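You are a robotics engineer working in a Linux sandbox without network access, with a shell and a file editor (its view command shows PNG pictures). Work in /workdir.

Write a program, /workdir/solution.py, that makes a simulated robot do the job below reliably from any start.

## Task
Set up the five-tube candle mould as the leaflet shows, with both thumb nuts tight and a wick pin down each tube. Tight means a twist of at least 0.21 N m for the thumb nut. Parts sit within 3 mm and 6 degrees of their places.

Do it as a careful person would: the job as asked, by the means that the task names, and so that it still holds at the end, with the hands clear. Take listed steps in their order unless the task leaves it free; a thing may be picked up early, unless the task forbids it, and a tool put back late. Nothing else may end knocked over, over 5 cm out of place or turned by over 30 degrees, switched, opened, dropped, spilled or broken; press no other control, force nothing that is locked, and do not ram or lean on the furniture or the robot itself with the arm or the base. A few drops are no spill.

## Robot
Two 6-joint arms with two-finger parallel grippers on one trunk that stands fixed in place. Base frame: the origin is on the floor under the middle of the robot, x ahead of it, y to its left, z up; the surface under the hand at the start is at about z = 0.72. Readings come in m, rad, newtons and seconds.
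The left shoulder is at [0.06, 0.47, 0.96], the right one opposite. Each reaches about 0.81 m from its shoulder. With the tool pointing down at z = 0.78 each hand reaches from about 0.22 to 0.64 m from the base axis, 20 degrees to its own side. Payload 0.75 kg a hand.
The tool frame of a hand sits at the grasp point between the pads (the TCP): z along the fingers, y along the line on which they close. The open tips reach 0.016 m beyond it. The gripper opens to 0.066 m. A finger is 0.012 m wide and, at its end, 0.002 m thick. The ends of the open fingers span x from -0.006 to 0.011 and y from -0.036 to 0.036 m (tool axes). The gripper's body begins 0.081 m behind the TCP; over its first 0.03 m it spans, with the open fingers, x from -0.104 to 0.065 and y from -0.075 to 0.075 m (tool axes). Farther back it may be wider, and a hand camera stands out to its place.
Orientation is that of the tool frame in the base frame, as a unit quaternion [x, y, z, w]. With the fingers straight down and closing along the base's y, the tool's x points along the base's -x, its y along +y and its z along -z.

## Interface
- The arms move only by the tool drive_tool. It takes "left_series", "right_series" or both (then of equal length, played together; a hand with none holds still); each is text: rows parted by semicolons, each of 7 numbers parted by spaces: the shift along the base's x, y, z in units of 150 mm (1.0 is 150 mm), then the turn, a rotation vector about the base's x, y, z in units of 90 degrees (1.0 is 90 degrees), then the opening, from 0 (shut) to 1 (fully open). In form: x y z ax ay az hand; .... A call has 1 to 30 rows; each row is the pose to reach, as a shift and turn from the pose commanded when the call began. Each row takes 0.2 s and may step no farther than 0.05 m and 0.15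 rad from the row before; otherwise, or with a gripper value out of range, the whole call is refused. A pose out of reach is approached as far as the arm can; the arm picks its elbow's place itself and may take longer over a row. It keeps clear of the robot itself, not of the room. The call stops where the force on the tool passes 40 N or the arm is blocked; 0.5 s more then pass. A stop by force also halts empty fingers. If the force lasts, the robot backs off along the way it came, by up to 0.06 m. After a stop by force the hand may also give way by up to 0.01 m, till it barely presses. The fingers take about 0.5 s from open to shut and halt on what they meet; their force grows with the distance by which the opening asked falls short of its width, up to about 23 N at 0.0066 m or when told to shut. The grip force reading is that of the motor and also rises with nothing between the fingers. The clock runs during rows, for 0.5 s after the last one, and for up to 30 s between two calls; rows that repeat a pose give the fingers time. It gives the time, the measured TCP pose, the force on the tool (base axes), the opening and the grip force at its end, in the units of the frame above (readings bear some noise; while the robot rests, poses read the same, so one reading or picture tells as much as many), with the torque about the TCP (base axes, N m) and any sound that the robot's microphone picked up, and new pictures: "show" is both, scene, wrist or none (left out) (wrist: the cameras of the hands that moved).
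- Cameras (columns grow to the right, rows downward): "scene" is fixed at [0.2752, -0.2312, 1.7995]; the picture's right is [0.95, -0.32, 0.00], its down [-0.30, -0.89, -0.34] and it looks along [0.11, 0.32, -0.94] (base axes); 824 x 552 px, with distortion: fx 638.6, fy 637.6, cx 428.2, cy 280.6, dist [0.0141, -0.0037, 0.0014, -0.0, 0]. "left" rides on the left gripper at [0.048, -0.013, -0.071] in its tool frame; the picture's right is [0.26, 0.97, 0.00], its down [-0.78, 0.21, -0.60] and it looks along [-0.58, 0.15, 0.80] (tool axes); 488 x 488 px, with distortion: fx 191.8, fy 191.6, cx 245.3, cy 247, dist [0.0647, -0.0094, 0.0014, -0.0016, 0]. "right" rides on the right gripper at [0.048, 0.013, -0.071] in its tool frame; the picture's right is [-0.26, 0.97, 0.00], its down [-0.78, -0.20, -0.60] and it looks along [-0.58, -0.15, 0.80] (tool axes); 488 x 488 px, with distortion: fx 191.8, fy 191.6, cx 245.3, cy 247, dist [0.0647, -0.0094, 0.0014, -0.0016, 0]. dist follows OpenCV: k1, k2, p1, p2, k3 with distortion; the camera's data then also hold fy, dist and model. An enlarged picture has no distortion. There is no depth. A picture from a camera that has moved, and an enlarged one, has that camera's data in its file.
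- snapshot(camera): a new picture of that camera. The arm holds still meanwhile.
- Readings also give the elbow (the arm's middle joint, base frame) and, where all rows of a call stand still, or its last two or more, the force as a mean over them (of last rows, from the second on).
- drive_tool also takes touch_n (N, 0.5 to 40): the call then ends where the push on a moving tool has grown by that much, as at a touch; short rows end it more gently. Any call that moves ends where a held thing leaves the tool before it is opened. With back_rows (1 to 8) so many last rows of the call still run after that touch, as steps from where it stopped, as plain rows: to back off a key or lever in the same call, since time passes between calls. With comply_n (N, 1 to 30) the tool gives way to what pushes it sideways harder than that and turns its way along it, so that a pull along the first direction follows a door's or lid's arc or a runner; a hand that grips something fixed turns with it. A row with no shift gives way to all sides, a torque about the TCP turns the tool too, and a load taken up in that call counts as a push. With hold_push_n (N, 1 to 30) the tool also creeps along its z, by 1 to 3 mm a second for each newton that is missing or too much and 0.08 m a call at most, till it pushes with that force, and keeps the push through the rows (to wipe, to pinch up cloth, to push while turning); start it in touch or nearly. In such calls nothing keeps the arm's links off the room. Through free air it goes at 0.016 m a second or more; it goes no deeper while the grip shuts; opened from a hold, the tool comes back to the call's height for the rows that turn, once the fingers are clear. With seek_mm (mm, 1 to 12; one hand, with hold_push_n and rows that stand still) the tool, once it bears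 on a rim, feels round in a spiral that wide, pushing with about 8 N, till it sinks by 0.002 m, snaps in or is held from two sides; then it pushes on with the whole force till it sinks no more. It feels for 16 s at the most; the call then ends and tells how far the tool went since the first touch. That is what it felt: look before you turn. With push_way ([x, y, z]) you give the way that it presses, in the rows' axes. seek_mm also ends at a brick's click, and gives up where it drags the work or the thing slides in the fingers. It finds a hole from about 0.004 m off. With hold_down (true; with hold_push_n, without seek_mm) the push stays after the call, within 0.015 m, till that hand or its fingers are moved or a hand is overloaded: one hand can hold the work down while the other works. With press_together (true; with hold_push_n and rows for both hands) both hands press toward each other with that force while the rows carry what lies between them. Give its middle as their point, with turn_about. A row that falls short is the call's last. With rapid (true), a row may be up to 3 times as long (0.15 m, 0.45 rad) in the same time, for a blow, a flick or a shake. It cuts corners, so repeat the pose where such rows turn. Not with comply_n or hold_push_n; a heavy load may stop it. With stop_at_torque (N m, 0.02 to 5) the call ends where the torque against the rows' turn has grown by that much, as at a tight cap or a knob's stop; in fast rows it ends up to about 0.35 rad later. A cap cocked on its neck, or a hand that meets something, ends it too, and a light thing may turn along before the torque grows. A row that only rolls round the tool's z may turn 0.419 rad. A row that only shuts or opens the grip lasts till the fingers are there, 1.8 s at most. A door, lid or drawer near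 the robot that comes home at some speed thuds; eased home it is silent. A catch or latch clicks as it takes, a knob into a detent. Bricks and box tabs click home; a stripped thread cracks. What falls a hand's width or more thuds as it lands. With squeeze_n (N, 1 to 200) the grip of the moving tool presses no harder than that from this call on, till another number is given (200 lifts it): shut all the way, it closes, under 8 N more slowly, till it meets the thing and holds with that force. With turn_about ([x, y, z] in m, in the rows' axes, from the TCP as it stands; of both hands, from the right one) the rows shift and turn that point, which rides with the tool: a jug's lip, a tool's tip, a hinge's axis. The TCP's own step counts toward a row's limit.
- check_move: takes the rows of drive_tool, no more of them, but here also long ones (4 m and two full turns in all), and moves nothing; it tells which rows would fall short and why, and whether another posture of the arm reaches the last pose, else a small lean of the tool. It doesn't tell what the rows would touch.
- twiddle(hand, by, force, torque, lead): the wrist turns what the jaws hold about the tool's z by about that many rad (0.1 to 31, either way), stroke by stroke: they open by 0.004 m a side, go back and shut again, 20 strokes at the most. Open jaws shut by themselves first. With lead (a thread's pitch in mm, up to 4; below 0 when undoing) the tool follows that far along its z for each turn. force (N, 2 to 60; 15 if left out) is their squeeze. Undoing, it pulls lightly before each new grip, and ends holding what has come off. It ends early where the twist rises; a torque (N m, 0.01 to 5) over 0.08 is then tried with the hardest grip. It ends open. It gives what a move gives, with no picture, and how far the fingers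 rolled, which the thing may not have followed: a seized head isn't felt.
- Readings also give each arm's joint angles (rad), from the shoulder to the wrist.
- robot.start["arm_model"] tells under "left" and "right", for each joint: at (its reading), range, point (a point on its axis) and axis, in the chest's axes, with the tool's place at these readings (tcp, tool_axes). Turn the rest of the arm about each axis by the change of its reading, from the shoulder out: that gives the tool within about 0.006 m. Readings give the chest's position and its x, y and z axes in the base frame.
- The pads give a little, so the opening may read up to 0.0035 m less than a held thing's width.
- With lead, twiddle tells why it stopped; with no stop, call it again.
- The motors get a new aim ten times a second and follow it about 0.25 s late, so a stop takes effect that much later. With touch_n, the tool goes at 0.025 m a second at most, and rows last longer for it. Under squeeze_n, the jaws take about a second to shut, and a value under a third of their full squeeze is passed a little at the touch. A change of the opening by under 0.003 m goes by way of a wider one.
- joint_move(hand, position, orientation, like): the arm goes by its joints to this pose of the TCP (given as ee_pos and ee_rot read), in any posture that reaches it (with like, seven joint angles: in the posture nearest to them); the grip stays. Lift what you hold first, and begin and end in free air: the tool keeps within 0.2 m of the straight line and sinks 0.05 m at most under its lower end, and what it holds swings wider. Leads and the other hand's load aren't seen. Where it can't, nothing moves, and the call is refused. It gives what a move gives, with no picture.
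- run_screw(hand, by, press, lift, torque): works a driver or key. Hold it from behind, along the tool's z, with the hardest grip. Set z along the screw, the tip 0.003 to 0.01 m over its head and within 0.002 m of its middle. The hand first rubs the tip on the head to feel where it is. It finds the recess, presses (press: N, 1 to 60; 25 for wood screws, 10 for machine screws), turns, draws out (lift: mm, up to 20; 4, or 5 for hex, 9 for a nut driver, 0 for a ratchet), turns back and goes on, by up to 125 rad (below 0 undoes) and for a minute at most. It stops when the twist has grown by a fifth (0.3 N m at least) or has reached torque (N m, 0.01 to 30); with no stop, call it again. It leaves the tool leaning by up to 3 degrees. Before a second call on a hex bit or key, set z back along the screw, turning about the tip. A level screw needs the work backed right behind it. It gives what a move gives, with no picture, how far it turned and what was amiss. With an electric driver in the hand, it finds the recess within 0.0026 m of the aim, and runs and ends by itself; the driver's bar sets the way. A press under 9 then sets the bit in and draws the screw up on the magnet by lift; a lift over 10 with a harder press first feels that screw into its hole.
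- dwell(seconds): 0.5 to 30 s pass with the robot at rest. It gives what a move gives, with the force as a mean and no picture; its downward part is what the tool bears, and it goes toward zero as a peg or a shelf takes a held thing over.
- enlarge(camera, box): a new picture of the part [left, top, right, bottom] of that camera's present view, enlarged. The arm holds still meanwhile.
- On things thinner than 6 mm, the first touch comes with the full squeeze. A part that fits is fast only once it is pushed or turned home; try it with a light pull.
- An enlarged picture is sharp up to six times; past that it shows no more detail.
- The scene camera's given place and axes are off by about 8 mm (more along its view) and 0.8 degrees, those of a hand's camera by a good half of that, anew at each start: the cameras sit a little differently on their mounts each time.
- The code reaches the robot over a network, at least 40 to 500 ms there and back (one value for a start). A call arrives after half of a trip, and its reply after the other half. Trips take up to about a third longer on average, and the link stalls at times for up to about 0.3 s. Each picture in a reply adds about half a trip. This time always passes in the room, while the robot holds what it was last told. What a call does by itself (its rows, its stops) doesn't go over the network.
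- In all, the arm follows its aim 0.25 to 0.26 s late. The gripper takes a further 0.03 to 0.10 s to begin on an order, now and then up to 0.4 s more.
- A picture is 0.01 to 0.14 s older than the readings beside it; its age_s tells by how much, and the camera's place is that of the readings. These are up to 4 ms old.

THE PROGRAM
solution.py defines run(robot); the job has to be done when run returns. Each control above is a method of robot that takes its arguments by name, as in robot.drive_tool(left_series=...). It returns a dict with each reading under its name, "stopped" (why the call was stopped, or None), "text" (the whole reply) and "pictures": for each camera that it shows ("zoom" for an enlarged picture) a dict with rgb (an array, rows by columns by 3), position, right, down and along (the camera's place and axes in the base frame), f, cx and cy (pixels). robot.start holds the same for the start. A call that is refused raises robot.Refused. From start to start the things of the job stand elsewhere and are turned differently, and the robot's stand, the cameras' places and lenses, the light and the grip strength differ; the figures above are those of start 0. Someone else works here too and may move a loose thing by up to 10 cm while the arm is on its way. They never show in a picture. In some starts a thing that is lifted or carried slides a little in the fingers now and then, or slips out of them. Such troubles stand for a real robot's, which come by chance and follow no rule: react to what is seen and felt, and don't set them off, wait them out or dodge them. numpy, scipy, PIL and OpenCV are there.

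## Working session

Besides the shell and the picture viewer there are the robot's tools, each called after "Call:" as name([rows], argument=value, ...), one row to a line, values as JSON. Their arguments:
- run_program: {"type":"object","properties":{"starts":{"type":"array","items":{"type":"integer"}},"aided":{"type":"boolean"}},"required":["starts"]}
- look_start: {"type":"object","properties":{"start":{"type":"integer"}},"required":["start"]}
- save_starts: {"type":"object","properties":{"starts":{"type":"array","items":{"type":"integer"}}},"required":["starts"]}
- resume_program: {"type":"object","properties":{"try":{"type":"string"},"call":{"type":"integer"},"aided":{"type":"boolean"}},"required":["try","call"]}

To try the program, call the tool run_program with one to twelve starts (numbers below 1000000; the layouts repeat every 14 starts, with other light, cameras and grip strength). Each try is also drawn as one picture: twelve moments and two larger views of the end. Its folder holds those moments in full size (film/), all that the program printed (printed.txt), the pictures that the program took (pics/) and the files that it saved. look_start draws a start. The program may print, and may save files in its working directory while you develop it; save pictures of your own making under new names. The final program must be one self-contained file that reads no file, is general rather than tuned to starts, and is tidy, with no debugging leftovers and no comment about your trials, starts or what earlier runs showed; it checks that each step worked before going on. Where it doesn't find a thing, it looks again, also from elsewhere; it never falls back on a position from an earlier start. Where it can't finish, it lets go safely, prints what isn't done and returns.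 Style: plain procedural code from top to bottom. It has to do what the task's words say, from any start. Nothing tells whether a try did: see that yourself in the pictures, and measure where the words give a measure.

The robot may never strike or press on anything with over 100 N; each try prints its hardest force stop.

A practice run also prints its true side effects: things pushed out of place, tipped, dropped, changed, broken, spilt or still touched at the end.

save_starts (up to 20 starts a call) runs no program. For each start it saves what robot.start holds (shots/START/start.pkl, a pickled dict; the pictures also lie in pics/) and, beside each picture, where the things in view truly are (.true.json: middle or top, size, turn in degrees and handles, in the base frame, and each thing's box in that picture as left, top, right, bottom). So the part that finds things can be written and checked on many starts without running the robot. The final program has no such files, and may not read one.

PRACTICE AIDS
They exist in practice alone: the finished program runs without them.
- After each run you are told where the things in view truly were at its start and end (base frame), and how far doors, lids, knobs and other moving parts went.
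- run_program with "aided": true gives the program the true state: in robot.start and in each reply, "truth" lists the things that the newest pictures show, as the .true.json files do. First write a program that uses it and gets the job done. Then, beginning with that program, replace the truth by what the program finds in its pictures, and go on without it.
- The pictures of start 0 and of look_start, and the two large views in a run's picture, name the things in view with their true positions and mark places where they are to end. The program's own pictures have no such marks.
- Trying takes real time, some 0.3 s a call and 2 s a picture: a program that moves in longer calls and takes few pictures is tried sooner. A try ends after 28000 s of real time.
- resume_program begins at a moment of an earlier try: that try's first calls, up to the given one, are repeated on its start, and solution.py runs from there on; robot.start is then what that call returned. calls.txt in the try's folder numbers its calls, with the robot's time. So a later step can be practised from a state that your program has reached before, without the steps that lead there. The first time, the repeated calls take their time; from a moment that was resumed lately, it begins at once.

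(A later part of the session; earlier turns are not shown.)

```bash
cd /workdir && cat src/80_handle.py
```

```text
# ---------------------------------------------------------------- taking and setting parts

def sight(hand, thing, doubt):
    """Fit a thing to a fresh picture of the hand's camera."""
    pic = look_at(hand, points_of(thing["kind"], thing["pose"]), 28)
    return fit([pic], SHAPES[thing["kind"]], thing["pose"], doubt, besides(thing))


def resight(hand, thing, doubt):
    """Measure a thing again; one that isn't there any more is forgotten."""
    found = sight(hand, thing, doubt)
    if found["score"] < least_score(thing) - 0.08 or found["count"] < 25:
        forget(thing)
        raise Trouble("the %s is not where it was" % thing["kind"])
    thing["pose"] = found["pose"]
    return found


def sight_mould(hand, near):
    """Measure where the mould stands, as this hand sees it."""
    form, pose, held = mould_shape(), base_pose(), ARM[hand]["held"]
    if held:
        held["pose"] = tool_pose(hand) @ held["in_hand"]
    points = apply(pose, form["edges"][:, :3])
    pic = look_at(hand, points[norm(points[:, :2] - near[:2, 3], axis=1) < 130], 10)
    found = fit([pic], form, pose, spread(2, 2, 0.7, 0.15, 0.15, 0.6), loose())
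    if found["score"] < 0.35:
        raise Trouble("the mould is not where it was")
    set_base(upright(found["pose"] @ inv(pose) @ near) @ inv(upright(near)) @ pose)


def sight_held(hand):
    """Measure how the part lies in the fingers, in which it may have slid up or down."""
    thing = ARM[hand]["held"]
    pic = look_at(hand, points_of(thing["kind"], tool_pose(hand) @ thing["in_hand"]), 25)
    doubt = spread(1.5, 0.4, 1.5, 1, 3, 1, inv(thing["in_hand"]) @ shift(*PAD))
    for widen, draws, slides in ((1, 24, (0, -5, -10, 5)), (16, 120, (0,))):
        fits = [fit([pic], SHAPES[thing["kind"]], shift(z=z) @ pic["tool"] @ thing["in_hand"], doubt * widen, besides(thing), draws)
                for z in slides]
        found = max(fits, key=lambda f: f["score"] + 0.03 * (f is fits[0]))
        if found["score"] > 0.36:
            thing.update(pose=found["pose"], in_hand=inv(pic["tool"]) @ found["pose"])
            return
    raise Trouble("the %s can't be made out in the fingers" % thing["kind"])


def shut_on(hand, thing, hold, squeeze=200):
    """Shut the fingers on a point of a part, and check by their opening that they have it."""
    in_hand, width = inv(tool_pose(hand)) @ thing["pose"], PARTS[thing["kind"]]["width"]
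    if not any(EMPTY_GAP < grip(hand, 0, squeeze_n=squeeze) < width + 2.5 for _ in range(2)):
        grip(hand, width + TAKE_ROOM)
        raise Trouble("the fingers have missed the %s" % thing["kind"])
    thing.update(slot=None, in_hand=shift(y=-apply(in_hand, hold)[1]) @ in_hand)
    ARM[hand]["held"] = thing


def close_in(hand, thing, tool, squeeze):
    """Come down on a part, looking for it again twice, and grip it. Gives the tool's pose."""
    kind, way = thing["kind"], way_out(tool)
    grasp, hold = inv(thing["pose"]) @ tool, apply(inv(thing["pose"]) @ tool, PAD)
    for across in (4, 1.5):
        pose = resight(hand, thing, rest_doubt(thing, across, 1))["pose"]
        tool = pose @ grasp if COUNT[kind] == 1 or thing["rest"] else shift(*apply(pose, hold) - apply(tool, PAD)) @ tool
        if across > 2:
            go(hand, shift(*way * (22 + (kind == "tube") * 10)) @ tool)
    line_up(hand, tool, [PAD], 0, 1.0, way)
    shut_on(hand, thing, hold, squeeze)
    thing["home"] = thing["pose"]
    return tool


def seize(hand, thing, tool, squeeze=200):
    park(HANDS[hand == "left"])
    rise(hand)
    ARM[hand]["gap"] = PARTS[thing["kind"]]["width"] + TAKE_ROOM
    travel(hand, tool)
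    go(hand, shift(*22 * way_out(tool) + (28 + (thing["kind"] == "tube") * 10) * UP) @ tool)
    return close_in(hand, thing, tool, squeeze)


def on_mould(kind, pose):
    return (np.abs(points_of(kind, inv(base_pose()) @ pose)[:, :2]) < [140, 35]).all(1).any()


def pin_depth(pose):
    """How deep a pin stands in the mould or in its block."""
    return PARTS["pin"]["depth"] if on_mould("pin", pose) else 42


def take(hand, thing, tool):
    """Pick a part up. A pin is drawn out with a light grip, in which it can swivel instead of binding in its hole."""
    if thing["kind"] == "pin" and not thing["rest"]:
        tool = seize(hand, thing, tool, min(3.5 + WORLD["setbacks"], 7))
        try:
            for above in range(15, pin_depth(thing["pose"]) + 25, 20):
                go(hand, shift(z=above) @ tool, 8)
        finally:
            grip(hand, 0, squeeze_n=200)
    else:
        go(hand, shift(z=25) @ seize(hand, thing, tool), 8)
    sight_held(hand)


def carry_over(hand, target):
    """Bring the held part high over the target. Gives the tool pose in which it is to be left there."""
    planned = leave_pose(hand, target)
    if planned is None:
        raise Trouble("the %s hand can't set the %s down there" % (hand, ARM[hand]["held"]["kind"]))
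    travel(hand, planned)
    sight_held(hand)
    return planned


def tool_for(hand, target, planned):
    """The tool pose nearest to the planned one that holds the part upright at the target."""
    thing = ARM[hand]["held"]
    yaw = yaw_of(inv(target) @ planned @ thing["in_hand"])
    if COUNT[thing["kind"]] == 1:
        yaw = np.pi * round(yaw / np.pi)
    return target @ turn("z", yaw) @ inv(thing["in_hand"])


def let_go(hand):
    """Take the push off, open the fingers a little and draw them up."""
    thing, arm = ARM[hand]["held"], ARM[hand]
    tool = tool_pose(hand)
    thing["pose"], arm["held"] = tool @ thing["in_hand"], None
    go(hand, shift(z=2) @ tool)
    grip(hand, PARTS[thing["kind"]]["width"] + LEAVE_ROOM)
    if abs(tool[2, 1]) > 0.1:
        tool = shift(*18 * way_out(tool)) @ tool
        go(hand, tool, 8)
    go(hand, shift(z=35) @ tool, 8)


def lead_ends(kind):
    """The points of a part that enter the mould first."""
    return np.array([(x, 0, 0) for x in (POSTS if COUNT[kind] == 1 else [0])])


def lead_points(thing):
    return apply(thing["in_hand"], lead_ends(thing["kind"]))


def set_down(hand, spot):
    """Stand the held part on the table, or lay it there if it was picked up fallen."""
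    thing = ARM[hand]["held"]
    if thing["rest"]:
        goal = spot @ inv(thing["in_hand"])
        travel(hand, goal)
    else:
        goal = tool_for(hand, spot, carry_over(hand, spot))
    go(hand, shift(z=12) @ goal)
    lower(hand, goal, [PAD])
    let_go(hand)


def put_down(hand):
    """Empty the hand: a pin goes back into the hole it came from, another part onto free table."""
    thing = ARM[hand]["held"]
    if thing["rest"]:
        return set_down(hand, thing["home"])
    if thing["kind"] != "pin":
        spots = free_spots(thing, {hand, nearest_hand(base_pose())}, 20)
        return set_down(hand, next((spot for spot in spots if leave_pose(hand, spot) is not None), thing["home"]))
    depth = pin_depth(thing["home"])
    hole = shift(*apply(thing["home"], depth * UP) - depth * UP)
    goal = tool_for(hand, hole, carry_over(hand, hole))
    go(hand, shift(z=depth + 22) @ goal)
    sight_held(hand)
    goal = tool_for(hand, hole, goal)
    line_up(hand, goal, lead_points(thing), depth + 2.5, 0.5)
    if lower_deep(hand, goal, depth) > depth - 30:
        raise Trouble("the pin does not go back into its hole")
    let_go(hand)


def sight_seat(hand, slot, planned):
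    """Measure the mould from just over the seat, or from beside it where the load or the hand's lean hides it."""
    kind = ARM[hand]["held"]["kind"]
    entry = shift(z=PARTS[kind]["depth"]) @ aim_for(kind, slot)
    over = shift(z=22) @ tool_for(hand, entry, planned)
    steps = []
    if COUNT[kind] == 1:
        eye = (inv(base_pose()) @ over @ ARM[hand]["mount"])[1, 3]
        near, far = min(2.5 * abs(eye) - 110, 0), 110 + 2.5 * abs(eye)
        steps = [np.sign(eye) * step * base_pose()[:2, 1] for step in (near, 0.7 * near, far, 0.4 * near)]
    elif kind == "pin" and lean_of(over @ DOWN) > 30 * DEG:
        steps = [-60 * over[:2, 2]]
    views = [shift(*step) @ over for step in steps if joint_room(hand, inverse(hand, shift(*step) @ over)) > 0.02]
    go(hand, (views + [over])[0], 20)
    sight_mould(hand, entry)
    if views:
        go(hand, over, 20)


def aim_for(kind, slot):
    """Where a part has to be let go: in its seat, or a nut at the start of its thread."""
    return shift(z=THREAD * (kind == "nut")) @ slot_pose(kind, slot)


def off_seat(kind, slot, pose):
    """How far a part, at the height where it is held, is from where it belongs."""
    return apply(inv(slot_pose(kind, slot)) @ pose, PARTS[kind]["hold"] * UP) - PARTS[kind]["hold"] * UP


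def sits_true(kind, slot, pose):
    off = off_seat(kind, slot, pose)
    return norm(off[:2]) < 3 and -5 < off[2] < 2.5 and lean_of(pose) < 4 * DEG


def check_seat(hand, thing, slot):
    """Look at a part that was let go, and may have tipped or dropped since; it counts as set in only where it sits true."""
    kind, others = thing["kind"], besides(thing)
    pic = look_at(hand, [points_of(kind, thing["pose"]), points_of(kind, slot_pose(kind, slot))], 28)
    found = fit([pic], SHAPES[kind], thing["pose"], spread(1, 1, 1.5, 0.7, 0.7, 0.5), others)
    if found["score"] < 0.5 or not sits_true(kind, slot, found["pose"]):
        with suppress(Trouble):
            sight_mould(hand, thing["pose"])
        tipped = fit([pic], SHAPES[kind], thing["pose"], spread(2, 2, 3, 7, 7, 7), others)
        found = max(found, tipped, seat_fit(pic, kind, slot, others), key=lambda f: f["score"])
    thing["pose"] = found["pose"]
    if found["score"] < 0.36 or not sits_true(kind, slot, found["pose"]):
        raise Trouble("the %s does not sit in its place" % kind)
    thing.update(slot=slot, seat=shift(slot, 0, PARTS[kind]["seat"]), pose=slot_pose(kind, slot))


def straighten(hand, seat, depth):
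    """Turn a part upright about where it has entered its way down to the height of a seat.

    Gives the tool's goal at the end of that way, and the height of the part's highest lead point over the seat.
    """
    thing = ARM[hand]["held"]
    with suppress(Trouble):
        sight_held(hand)
    pose = tool_pose(hand) @ thing["in_hand"]
    mouth = upright(pose @ shift(z=seat + depth - pose[2, 3]))
    goal = shift(z=seat - mouth[2, 3]) @ mouth @ inv(thing["in_hand"])
    height = apply(tool_pose(hand), lead_points(thing))[:, 2].max() - seat
    if lean_of(pose) > 1.2 * DEG:
        go(hand, shift(z=height) @ goal, 3)
    return goal, height


def lower_deep(hand, goal, depth, stir=0.0):
    """Lower a part that has a long way in, stirring it by so many mm at the mouth. Gives the height reached.

    It first goes in a little and is looked at, as it tips in the fingers where one end only has entered.
    """
    thing = ARM[hand]["held"]
    seat = (goal @ thing["in_hand"])[2, 3]
    if stir:
        lower(hand, goal, lead_points(thing), depth - 2)
        wiggle(hand, lead_points(thing), stir)
    lower(hand, goal, lead_points(thing), depth - 7)
    for tries_left in (2, 1, 0):
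        goal, height = straighten(hand, seat, depth)
        if height < depth - 3:
            height = lower(hand, goal, lead_points(thing), guided=True)
        if not (thing["kind"] == "pin" and NEAR_HOME < height < depth - 40 and tries_left):
            return height
        go(hand, shift(z=height + 30) @ goal, 8)


def set_in(hand, slot):
    """Put the held part into its seat in the mould; once it is well in, it is not pulled out again."""
    thing = ARM[hand]["held"]
    kind, depth = thing["kind"], PARTS[thing["kind"]]["depth"]
    planned = carry_over(hand, slot_pose(kind, slot))
    for stir in (0, 1.5, 2.5):
        sight_seat(hand, slot, planned)
        sight_held(hand)
        goal = tool_for(hand, aim_for(kind, slot), planned)
        line_up(hand, goal, lead_points(thing), depth + 2.5, PARTS[kind]["play"])
        height = lower_deep(hand, goal, depth, stir) if depth > 20 else lower(hand, goal, lead_points(thing))
        if height < (depth - 3 if COUNT[kind] == 1 else max(depth - 46, NEAR_HOME)):
            let_go(hand)
            return screw_down(thing, slot) if kind == "nut" else check_seat(hand, thing, slot)
        go(hand, shift(z=depth + 14 - height) @ tool_pose(hand), 8)
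    raise Trouble("the %s does not go in" % kind)


def push_home(thing, slot):
    """Take a fresh hold of a part that has stuck on its way in, a long one near its low end, and ease it down or off."""
    kind, depth, target = thing["kind"], PARTS[thing["kind"]]["depth"], slot_pose(thing["kind"], slot)
    way = plan(kind, thing["pose"], target, besides(thing), np.clip(-2000 * thing["pose"][2, 0], -80, 80) * (COUNT[kind] == 1))
    if way["cost"] == np.inf:
        raise Trouble("no hand gets at the %s" % kind)
    hand = way["hand"]
    seize(hand, thing, way["take"])
    goal, height = straighten(hand, target[2, 3], depth)
    if height > depth - 2:
        go(hand, shift(z=height + 14) @ goal, 4)
        return set_in(hand, slot)
    lower(hand, goal, lead_points(thing), guided=True)
    let_go(hand)
    check_seat(hand, thing, slot)


def drag_out(nut):
    """Draw a nut that no hand gets at into the open, with a pin as a hook, and put the pin back."""
    pin, way, (start, end) = plan_drag(nut)
    hand = way["hand"]
    take(hand, pin, way["take"])
    travel(hand, start)
    go(hand, shift(z=35) @ start)
    sight_held(hand)
    hook = tool_for(hand, shift(z=3) @ upright(nut["pose"]), start)
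    line_up(hand, hook, lead_points(pin), 14, 1.0)
    go(hand, hook, 4)
    pull = (end - hook)[:2, 3]
    go(hand, shift(*pull) @ hook, 5)
    nut["pose"] = shift(*pull) @ nut["pose"]
    go(hand, shift(*pull, 25) @ hook, 8)
    sight_held(hand)
    put_down(hand)
    survey()


def locate(thing):
    """Measure a fallen part from two sides, as it may lean on something."""
    middle = middle_of(thing["kind"], thing["pose"])
    hand, doubt = nearest_hand(shift(*middle)), rest_doubt(thing, 5, 3, 8)
    across = (thing["pose"] @ inv(RESTS[thing["kind"]][thing["rest"]][0]))[:3, 1]
    for side in (-70, 70):
        hover(hand, middle + side * across)
        doubt = inv(inv(doubt) + resight(hand, thing, doubt)["info"] / 4) + spread(1, 1, 1, 0.3, 0.3, 0.3)


def take_over(hand, thing, grasp):
    """Grip a part that the other hand holds out, looking at it twice on the way."""
    hold = apply(grasp, PAD)
    for back, across in ((50, 4), (24, 1.5)):
        go(hand, thing["pose"] @ grasp @ shift(z=-back), 15)
        found = sight(hand, thing, spread(across, across, across, 1.5, 1.5, 1.5, shift(*hold)))
        if found["score"] < 0.36:
            raise Trouble("the %s can't be made out in the other hand" % thing["kind"])
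        thing["pose"] = found["pose"]
    for back in (18, 0, 0, 0, 0):
        if norm(apply(tool_pose(hand), PAD) - apply(thing["pose"], hold)) > 1.5:
            go(hand, thing["pose"] @ grasp @ shift(z=-back), 6)
    shut_on(hand, thing, hold)


def pass_over(thing, way):
    """Hand a part that was picked up fallen to the other hand, which takes it from its top."""
    giver, taker, gap = way["giver"], way["hand"], PARTS[thing["kind"]]["width"] + TAKE_ROOM
    park(giver)
    ARM[taker]["gap"] = gap
    travel(taker, stand_off(taker, way["meeting"] @ way["taken"] @ shift(z=-50)))
    travel(giver, stand_off(giver, way["meeting"] @ way["given"]))
    try:
        go(giver, way["meeting"] @ way["given"], 15)
        sight_held(giver)
        take_over(taker, thing, way["taken"])
        ARM[giver]["held"] = None
        thing.update(rest=0, home=way["spot"])
        grip(giver, gap)
    finally:
        empty, grasp = (giver, way["given"]) if ARM[taker]["held"] else (taker, way["taken"])
        clear = way["meeting"] @ grasp @ shift(z=-50)
        go(empty, clear, 10)
        go(empty, stand_off(empty, clear))
        park(empty)
    sight_held(taker)


def swing(hand, grasp, angle, rise, pace, **options):
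    """Turn the hand about the axis of the nut that it has, or would have, in this grasp."""
    take_bearings(hand)
    way = eased(abs(angle) / pace)
    tools = tool_pose(hand) @ inv(grasp) @ turn("z", way * angle) @ shift(z=way * rise) @ grasp
    return drive(hand, inverse(hand, tools), **options)


def screw_down(thing, slot):
    """Run a nut that stands on its post down the thread, till one fresh grip after another meets the full twist."""
    hand, grasp, start, end = plan_strokes(slot)
    park(HANDS[hand == "left"])
    rise(hand)
    ARM[hand]["gap"] = PARTS["nut"]["width"] + TAKE_ROOM
    height, stops = np.clip((thing["pose"] - slot_pose("nut", slot))[2, 3], 0, THREAD), 0
    to_turn = THREAD / PITCH * 2 * np.pi
    travel(hand, slot_pose("nut", slot) @ turn("z", start) @ grasp)
    while to_turn > -45:
        go(hand, shift(z=height + 14) @ slot_pose("nut", slot) @ turn("z", start) @ grasp, 8)
        sight_mould(hand, slot_pose("nut", slot))
        thing["pose"] = shift(z=height) @ slot_pose("nut", slot)
        found = sight(hand, thing, spread(0.5, 0.5, 2, 0.7, 0.7, 10))
        if found["score"] < 0.36:
            raise Trouble("the nut is not on its post")
        height = (found["pose"] - slot_pose("nut", slot))[2, 3]
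        if stops > 2 and height < 4:
            yaw = yaw_of(inv(base_pose()) @ found["pose"])
            return thing.update(slot=slot, seat=shift(slot, 0, PARTS["nut"]["seat"]) @ turn("z", yaw), pose=found["pose"])
        if stops > 5:
            raise Trouble("the nut binds on its thread")
        tool = shift(z=0.85 * height) @ slot_pose("nut", slot) @ turn("z", start) @ grasp
        line_up(hand, tool, [PAD], 0, 0.7)
        angle, pace = (0.9, 0.06) if stops else (1.9, 0.07) if height < 2 else (np.inf, 0.11)
        angle = min(angle, start - end)
        advance = PITCH * angle / (2 * np.pi)
        if grip(hand, 0, squeeze_n=200) > 22 and norm((tool_pose(hand) - tool)[:3, 3]) < 4.5:
            go(hand, shift(z=-1.5) @ tool_pose(hand))
            stopped = swing(hand, grasp, -angle, -advance, pace, stop_at_torque=TIGHT * (1.35 if to_turn > -18 else 1.05))
            stops = stops + 1 if "torque" in str(stopped) else max(stops - 0.5, 0)
            height, to_turn = height - advance, to_turn - angle
        else:
            to_turn -= 0.5
        grip(hand, PARTS["nut"]["width"] + TAKE_ROOM)
        turned = start - yaw_of(inv(base_pose()) @ tool_pose(hand) @ inv(grasp))
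        swing(hand, grasp, (turned + 0.5) % (2 * np.pi) - 0.5, 14, 0.13)
    raise Trouble("the nut does not get tight")
```

```bash
cd /workdir && cat src/90_run.py src/50_find.py
```

```text
# ---------------------------------------------------------------- the job

def has_entered(thing, slot):
    """Whether a part is on its way into its seat; of a long one, one end is enough."""
    kind, ends = thing["kind"], lead_ends(thing["kind"])
    off = inv(aim_for(kind, slot)) @ thing["pose"]
    return lean_of(off) < (30 if COUNT[kind] == 1 else 8) * DEG and any(
        norm(end[:2] - ends[:, :2], axis=1).min() < 4 and -12 < end[2] < PARTS[kind]["depth"] - 2 for end in apply(off, ends))


def leave_at_halt(thing, way):
    if way["slot"] is None:
        return set_down(way["hand"], way["spot"])
    next_slot = open_slots(thing["kind"])[-1]
    set_in(way["hand"], way["slot"])
    if way["slot"] != next_slot:
        thing["slot"] = None


def move_to_halt(thing, way):
    take(way["hand"], thing, way["take"])
    leave_at_halt(thing, way)


def stand_up(thing):
    """Set a fallen part upright again."""
    locate(thing)
    way = plan_pass(thing)
    if way["cost"] == np.inf:
        forget(thing)
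        raise Trouble("the hands can't stand the fallen %s up" % thing["kind"])
    take(way["giver"], thing, thing["pose"] @ way["given"])
    pass_over(thing, way)
    leave_at_halt(thing, way)


def make_room(thing):
    """Deal with a part that no hand can bring to its place."""
    look_closer(thing["pose"][:3, 3])
    blocking = in_the_way(thing)
    for other in blocking:
        if other["kind"] != "pin":
            halt = plan_halt(other, slot_pose(other["kind"], open_slots(other["kind"])[-1]))
            if halt["cost"] < np.inf:
                return move_to_halt(other, halt)
    if thing["kind"] == "nut" and plan("nut", thing["pose"], thing["pose"], besides(thing))["cost"] == np.inf:
        return drag_out(thing)
    raise Trouble("no hand can bring the %s to its place" % thing["kind"])


def fit_one(kind):
    """Bring one more part of this kind into the mould, or at least nearer to it."""
    things = sorted(loose(kind), key=lambda t: -t["pose"][1, 3])
    things = [t for t in things if on_mould(kind, t["pose"])] or things
    if not things:
        raise Trouble("no %s is in sight" % kind)
    slots = open_slots(kind)[::-1]
    for slot in slots:
        if kind not in ("seal", "pin") and has_entered(things[0], slot):
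            return screw_down(things[0], slot) if kind == "nut" else push_home(things[0], slot)
    pairs = [(t, slots[0]) for t in things] if kind == "pin" else zip(things, slots)
    ways = [(plan(kind, t["pose"], slot_pose(kind, slot), besides(t)), t, slot) for t, slot in pairs]
    for way, thing, slot in sorted(ways, key=lambda w: w[0]["cost"]):
        if way["cost"] > (25 if kind == "pin" else 10):
            halt = plan_halt(thing, slot_pose(kind, slot))
            if halt["cost"] + 3 < way["cost"]:
                return move_to_halt(thing, halt)
        if way["cost"] < np.inf:
            take(way["hand"], thing, way["take"])
            return set_in(way["hand"], slot)
    make_room(things[0])


def lay_ready():
    """Move the trough, the bar and the nuts clear while the hands can still get at them past the mould."""
    later = [{"kind": "tube", "pose": slot_pose("tube", slot)} for slot in SOCKETS]
    for thing in loose("trough") + loose("bar") + loose("nut"):
        kind = thing["kind"]
        target = thing["pose"] if kind == "nut" else slot_pose(kind, 0)
        cost = plan(kind, thing["pose"], target, besides(thing) + later)["cost"]
        if cost > (25 if kind == "nut" else 10):
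            halt = plan_halt(thing, slot_pose(kind, open_slots(kind)[0]), later)
            if halt["cost"] < cost:
                move_to_halt(thing, halt)
        if kind != "nut":
            later.append({"kind": kind, "pose": target})


def parts_to_fit():
    return [kind for kind in PARTS for _ in range(COUNT[kind] - len(of_kind(kind)) + len(loose(kind)))]


def next_step():
    kind = parts_to_fit()[0]
    if not THINGS:
        calibrate()
    if WORLD.get("surveyed for") != kind:
        survey()
        WORLD["surveyed for"] = kind
    for hand in HANDS:
        held = ARM[hand]["held"]
        if held and held["kind"] == kind == "pin" and not held["rest"] and WORLD["setbacks"] % 2:
            for slot in open_slots(kind)[::-1]:
                if leave_pose(hand, slot_pose(kind, slot)) is not None:
                    return leave_at_halt(held, {"hand": hand, "slot": slot})
        if held:
            put_down(hand)
    for thing in loose():
        if thing["rest"] and (thing["kind"] != "pin" or kind == "pin"):
            stand_up(thing)
    if kind == "tube" and len(open_slots(kind)) == COUNT[kind]:
        lay_ready()
    if open_slots(kind):
        fit_one(kind)


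def run(robot):
    set_up(robot)
    steps_in_vain = 0
    while parts_to_fit() and steps_in_vain < 12:
        before = len(parts_to_fit())
        try:
            next_step()
        except (Trouble, robot.Refused) as trouble:
            print("Setback:", trouble)
            WORLD["setbacks"] += 1
            WORLD["surveyed for"] = None
        steps_in_vain += 1
        if len(parts_to_fit()) < before:
            steps_in_vain = WORLD["setbacks"] = 0
    for clear in (put_down, put_down, park):
        for hand in HANDS:
            try:
                if ARM[hand]["held"] or clear is park:
                    clear(hand)
            except (Trouble, robot.Refused) as trouble:
                print("Setback:", trouble)
    print("Not done; still to be fitted: " + ", ".join(parts_to_fit()) if parts_to_fit() else "The mould is set up.")
# ---------------------------------------------------------------- finding things on the table

COUNT = {"base": 1, "trough": 1, "bar": 1, "rack": 1, "block": 1, "cup": 4, "seal": 5, "nut": 2, "tube": 5, "pin": 5}

# Range of hue (degrees) and of saturation by which a kind of thing is known.
COLOURS = {"base": (170, 300, 0.0, 0.6), "trough": (80, 175, 0.07, 1), "bar": (255, 335, 0.05, 1),
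           "rack": (10, 70, 0.0, 1), "block": (10, 70, 0.0, 1), "cup": (0, 45, 0.0, 1), "seal": (335, 375, 0.4, 1),
           "pin": (195, 250, 0.2, 1), "nut": (34, 75, 0.0, 1), "tube": (0, 360, 0.0, 0.3)}

# The ways a thing can rest, upright first: its pose over a point of the table, the height of its clearest
# edges and, where it has fallen over, how far along and how high over that point it can be picked up.
LYING, ON_SIDE, UPSIDE_DOWN = turn("y", 90 * DEG), turn("x", 90 * DEG), turn("x", 180 * DEG)
RESTS = {kind: [(np.eye(4), height, [])] for kind, height in (
    ("base", 16), ("trough", 22), ("bar", 22), ("rack", 20), ("block", 50), ("cup", 35), ("seal", 30), ("nut", 14),
    ("tube", 80))}
RESTS["pin"] = [(shift(z=4), 126, []), (shift(-62, 0, 1) @ turn("y", 87 * DEG), 8, [(x, 6) for x in (-20, -5, 10, 25)])]
RESTS["tube"] += [(shift(-40, 0, 12) @ LYING, 12, [(-32, 12), (-20, 12)])]
RESTS["seal"] += [(shift(-14, 0, 13) @ LYING, 13, [(-10, 13)]), (shift(z=30) @ UPSIDE_DOWN, 29, [(0, 27)])]
RESTS["nut"] += [(shift(-9, 0, 13.8) @ LYING, 14, [(0, 14)]), (shift(z=14) @ UPSIDE_DOWN, 12, [(0, 8)])]
RESTS["trough"] += [(shift(z=22) @ UPSIDE_DOWN, 21, [(x, 15) for x in (-45, -20, 20, 45)])]
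RESTS["bar"] += [(shift(0, 18, 9) @ ON_SIDE, 15, [(x, z) for x in range(-80, 81, 20) for z in (9, 14)]),
                 (shift(z=22) @ UPSIDE_DOWN, 8, [(x, 7) for x in range(-80, 81, 20)])]


def colour_mask(rgb, kind):
    low, high, pale, strong = COLOURS[kind]
    hue, saturation, value = cv2.split(cv2.cvtColor(rgb.astype("f4") / 255, cv2.COLOR_RGB2HSV))
    tinted = ((hue - low) % 360 <= high - low) & (saturation >= pale) & (saturation <= strong) & (value > 0.02)
    washed_out = (value > 0.93) & (saturation < 0.1) & (kind in ("bar", "nut", "rack", "block"))
    return tinted | washed_out | (value < 0.6) & (saturation < 0.1) & (value > 0.02) & (kind == "base")


def top_view(pic, z, step):
    """The picture laid onto a level plane (rows along x, columns along y), and the points of its pixels."""
    (x0, y0), (x1, y1) = pic.get("area", ((130, -600), (880, 680)))
    x, y = np.meshgrid(np.arange(x0, x1, step), np.arange(y0, y1, step), indexing="ij")
    points = np.dstack([x, y, np.full(x.shape, z)])
    pixel = norm(points[len(x) // 2].mean(0) - pic["pose"][:3, 3]) / pic["f"]
    smooth = cv2.GaussianBlur(pic["rgb"], (0, 0), max(0.3, 0.35 * step / pixel))
    return cv2.remap(smooth, project(pic, points).astype("f4"), None, cv2.INTER_LINEAR), points


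def template(kind, T, eye, step):
    """Kernels for the edge directions and the coloured area of a thing, as seen on the level plane through the origin."""
    form, local_eye = SHAPES[kind], apply(inv(T), eye)
    flatten = np.vstack([np.eye(2), -eye[:2] / eye[2]])
    edges = outline(form, local_eye)
    if lean_of(T) > 1:
        edges = edges[~hidden(edges[:, :3], local_eye, form["solids"], -0.15)]
        edges = edges[np.unique(apply(T, edges[:, :3]) @ flatten // 2, axis=0, return_index=True)[1]]
    else:
        edges = edges[np.abs(apply(T, edges[:, :3])[:, 2] - 4.25) < 9.75]
    cells = (apply(T, edges[:, :3]) @ flatten / step).round().astype("i4")
    half = np.abs(cells).max() + 1
    cells += half
    angles = 2 * np.arctan2(*(edges[:, 3:] @ T[:3, :3].T @ flatten).T[::-1])
    kernel = np.zeros((3, 2 * half + 1, 2 * half + 1), "f4")
    np.add.at(kernel[0], tuple(cells.T), np.cos(angles) / len(cells))
    np.add.at(kernel[1], tuple(cells.T), -np.sin(angles) / len(cells))
    coloured = edges[:, 2] > (100 if kind == "pin" else -1)
    cv2.fillConvexPoly(kernel[2], cv2.convexHull(cells[coloured, ::-1].copy()), 1)
    return kernel


def candidates(pic, kind, known, n, way=0):
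    """The n likeliest poses of a thing that rests in the given way, by edges that no known thing explains."""
    rest, height, _ = RESTS[kind][way]
    z, lying = WORLD["table"] + height, abs(rest[2, 2]) < 0.5
    step = 2.5 if COUNT[kind] == 1 else 1.5 if lying else 1.0
    view, points = top_view(pic, z, step)
    field = edge_directions(view, 0.7)
    for thing in known:
        edges = visible_edges(pic, SHAPES[thing["kind"]], thing["pose"])
        ends = np.stack([apply(thing["pose"], edges[:, :3] + s * edges[:, 3:]) for s in (-2, 2)], 1)
        cells = (onto_plane(pic, project(pic, ends), z) - points[0, 0])[..., 1::-1] / step
        cv2.polylines(field, list(cells.round().astype("i4")), False, (0, 0), 2)
    eye = pic["pose"][:3, 3] - points.mean((0, 1)) if way else np.array([0.01, 0.01, 1000.0])
    if lying or kind in ("rack", "block"):
        yaws = np.arange(0, 360, 4)
    else:
        yaws = np.arange(0, 180, 2) if COUNT[kind] == 1 else [0]
    colour = colour_mask(view, kind).astype("f4")
    best, best_yaw = np.full(colour.shape, -1, "f4"), np.zeros(colour.shape)
    for yaw in np.multiply(yaws, DEG):
        kernel = template(kind, shift(z=-height) @ turn("z", yaw) @ rest, eye, step)
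        share = cv2.filter2D(colour, -1, kernel[2] / kernel[2].sum())
        votes = sum(cv2.filter2D(field[..., i], -1, kernel[i]) for i in (0, 1)) * np.minimum(0.3 + 1.4 * share, 1)
        best_yaw[votes > best] = yaw
        best = np.maximum(best, votes)
    on_table = (points[..., 0] > STAND_EDGE[0] - 12) & (points[..., 0] < LEAFLET_X + (0 if way else 140))
    peaks = np.argwhere((best == maximum_filter(best, 15)) & (best > 0.25) & on_table)
    peaks = sorted(map(tuple, peaks), key=lambda p: -best[p])[:n]
    return [shift(*points[p][:2], WORLD["table"]) @ turn("z", best_yaw[p]) @ rest for p in peaks]


def of_kind(kind):
    return [t for t in THINGS if t["kind"] == kind]


def loose(kind=None):
    return [t for t in THINGS if t["slot"] is None and kind in (None, t["kind"])]


def forget(thing):
    THINGS[:] = besides(thing)
    WORLD["lost"].append(thing)


def besides(thing):
    return [t for t in THINGS if t is not thing]


def base_pose():
    return of_kind("base")[0]["pose"]


def mould_shape():
    return merged([(t["kind"], t["seat"]) for t in THINGS if t["slot"] is not None])


def set_base(pose):
    for thing in THINGS:
        if thing["slot"] is not None:
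            thing["pose"] = pose @ thing["seat"]


def middle_of(kind, pose):
    points = points_of(kind, pose)
    return (points.min(0) + points.max(0)) / 2


def impossible(kind, pose):
    """Whether a thing at this pose would reach into a known one, be a drawing in the leaflet, or a pin on its tip."""
    if kind in PARTS and pose[0, 3] > LEAFLET_X + 70 and abs(pose[1, 3]) < 260:
        return True
    if kind == "pin":
        return lean_of(pose) < 0.5 and any(norm((t["pose"] - pose)[:2, 3]) > 75 for t in of_kind("block"))
    points = points_of(kind, pose)
    points = np.vstack([points, (points + points.mean(0)) / 2])
    for other in THINGS:
        if lean_of(pose) > 1 or {kind, other["kind"]} not in ({"tube", "rack"}, {"block", "pin"}):
            local = apply(inv(other["pose"]), points + 3 * UP)
            if any(((local @ s[:, :3].T + s[:, 3]).max(1) < -2).sum() > 3 for s in SHAPES[other["kind"]]["solids"]):
                return True
    return False


def rest_doubt(thing, across, up, pitch=2.0):
    """How far the pose of a resting thing may be off; pitch is for the length of a fallen one."""
    kind = thing["kind"]
    rest, height, _ = RESTS[kind][thing["rest"]]
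    spin = 8 if kind == "nut" else 1.5
    if thing["rest"]:
        roll = 0.3 if COUNT[kind] > 1 and abs(rest[2, 2]) < 0.5 else 2.0
        return spread(across, across, 2.5 * up, roll, pitch, spin + 0.5, inv(rest))
    lean = 2.0 if kind == "pin" else 0.4
    return spread(across, across, up, lean, lean, spin, shift(z=height * 0.85))


def seat_fit(pic, kind, slot, others):
    """The best fit of a part in its seat or on its way down there."""
    doubt = spread(1, 1, 1.5, 1.5, 1.5, 8 if kind == "nut" else 0.5, shift(z=PARTS[kind]["hold"]))
    heights = np.arange(0, min(PARTS[kind]["depth"] + THREAD, 40), 4)
    return max((fit([pic], SHAPES[kind], shift(z=height) @ slot_pose(kind, slot), doubt, others, 12) for height in heights),
               key=lambda found: found["score"])


def search(pic, kind, thorough):
    """Where things of a kind may be that aren't known yet, best first; a thorough search also tries fallen and seated ones."""
    hits = []
    for way in range(len(RESTS[kind]) if thorough else 1):
        for pose in candidates(pic, kind, THINGS, 4 if thorough else COUNT[kind] + 7, way):
            thing = {"kind": kind, "pose": pose, "rest": way, "slot": None}
            found = fit([pic], SHAPES[kind], pose, rest_doubt(thing, 2, 1 if way else 2.5), THINGS, 8)
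            if way and kind in ("pin", "bar", "trough") and found["score"] < 0.6:
                leaning = fit([pic], SHAPES[kind], pose, rest_doubt(thing, 9, 9, 12), THINGS, 100)
                found = leaning if leaning["score"] > found["score"] + 0.1 else found
            if not impossible(kind, found["pose"]):
                hits.append(dict(thing, **found))
    for slot in open_slots(kind) if thorough else ():
        hits.append(dict(seat_fit(pic, kind, slot, THINGS), kind=kind, rest=0, slot=None))
    hits = [hit for hit in hits if hit["count"] > max(24, (0.12 if hit["rest"] else 0.25) * len(SHAPES[kind]["edges"]))]
    return sorted(hits, key=lambda hit: -hit["score"])


def least_score(thing):
    """The score from which a fit shows that a thing is there; lying down, the bright parts mirror the table."""
    return 0.38 if thing["rest"] and thing["kind"] in ("pin", "tube") else 0.48


def in_plain_view(pic, thing):
    form, pose = SHAPES[thing["kind"]], thing["pose"]
    return (in_frame(pic, project(pic, points_of(thing["kind"], pose))).all()
            and len(visible_edges(pic, form, pose, besides(thing))) > 0.4 * len(form["edges"]))


def take_stock(pic):
    """Check the loose things that the picture should show, and search it for those that are missing.

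    A part that has been lost may have fallen over, so only a hand's camera is trusted to find it again.
    """
    for thing in loose():
        if in_plain_view(pic, thing) and all(ARM[hand]["held"] is not thing for hand in HANDS):
            found = fit([pic], SHAPES[thing["kind"]], thing["pose"], rest_doubt(thing, 2.5, 1.5), besides(thing), 8)
            thing["pose"] = found["pose"]
            if found["score"] < least_score(thing) - 0.15 * ("tool" in pic):
                forget(thing)
    for kind, count in COUNT.items():
        close = "tool" in pic and kind in PARTS
        if len(of_kind(kind)) < count and (close or not any(t["kind"] == kind in PARTS for t in WORLD["lost"])):
            for hit in search(pic, kind, close):
                apart = [norm(middle_of(kind, hit["pose"]) - middle_of(kind, t["pose"])) for t in of_kind(kind)]
                if hit["score"] > least_score(hit) and len(apart) < count and min(apart, default=99) > 20:
                    THINGS.append(hit)


def find_mould(pic):
    form, pose = mould_shape(), base_pose()
    doubt = spread(4, 4, 0.3, 0.05, 0.05, 1.5)
    fits = [fit([pic], form, pose, doubt, loose())]
    if fits[0]["score"] < 0.4:
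        for T in candidates(pic, "base", loose(), 4):
            fits.append(fit([pic], form, T @ turn("z", np.pi * round(yaw_of(inv(T) @ pose) / np.pi)), doubt, loose()))
    found = max(fits, key=lambda f: f["score"])
    if found["score"] >= 0.4:
        set_base(upright(found["pose"]))


def table_points():
    x, y = np.meshgrid(np.arange(190, 780, 15), np.arange(-480, 570, 15))
    return np.c_[x.ravel(), y.ravel(), np.full(x.size, WORLD["table"] + 20)]


def overview():
    for hand in HANDS:
        park(hand)
        if ARM[hand]["held"]:
            ARM[hand]["held"]["pose"] = tool_pose(hand) @ ARM[hand]["held"]["in_hand"]
    WORLD["overview"] = mosaic("scene", table_points(), 3)
    return WORLD["overview"]


def nearest_hand(pose):
    return min(HANDS, key=lambda hand: norm(pose[:2, 3] - ARM[hand]["shoulder"][:2]))


def hover(hand, place):
    """Bring the hand's camera high over a place on the table."""
    outward = np.arctan2(*(place[:2] - ARM[hand]["shoulder"][:2])[::-1])
    tools = shift(*place[:2], WORLD["table"]) @ turn("z", outward) @ turn("y", np.arange(0, -60, -5) * DEG) @ DOWN
    tools = raised(tools @ shift(40, 0, -270), FULL_GAP)
    park(HANDS[hand == "left"])
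    rise(hand)
    ARM[hand]["gap"] = FULL_GAP
    travel(hand, tools[np.minimum(joint_room(hand, inverse(hand, tools)), 0.1).argmax()])


def look_closer(place, reach=170):
    """Take stock of the table round a place with the camera of the nearer hand."""
    hand = nearest_hand(shift(*place))
    hover(hand, place)
    take_stock(dict(look_at(hand, place, reach), area=(place[:2] - 1.5 * reach, place[:2] + 1.5 * reach)))


def missing():
    return [kind for kind in PARTS if len(of_kind(kind)) < COUNT[kind]]


def survey():
    """Find out how things stand; what the scene camera misses or only suspects is sought with the hands' cameras."""
    pic = overview()
    find_mould(pic)
    take_stock(pic)
    if any(ARM[hand]["held"] for hand in HANDS):
        return
    suspects = [hit for kind in missing() for hit in search(pic, kind, True)[:3] if hit["score"] > 0.25]
    mistaken = [middle_of(t["kind"], t["pose"]) for t in WORLD["lost"] if t["rest"]]
    suspects.sort(key=lambda hit: sum(norm(middle_of(hit["kind"], hit["pose"]) - place) < 40 for place in mistaken))
    suspects += [t for t in WORLD["lost"] if t["kind"] in missing()][-2:] + of_kind("base")
    places = [(middle_of(t["kind"], t["pose"]), 45 + np.ptp(SHAPES[t["kind"]]["edges"], axis=0).max() / 2) for t in suspects]
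    grid = [np.array([x, y, WORLD["table"]]) for x in (300, 470, 640) for y in (-380, -130, 130, 380)]
    for place, reach in places + [(p, 170) for p in sorted(grid, key=lambda p: norm(p - places[0][0]))]:
        if missing():
            look_closer(place, reach)
```

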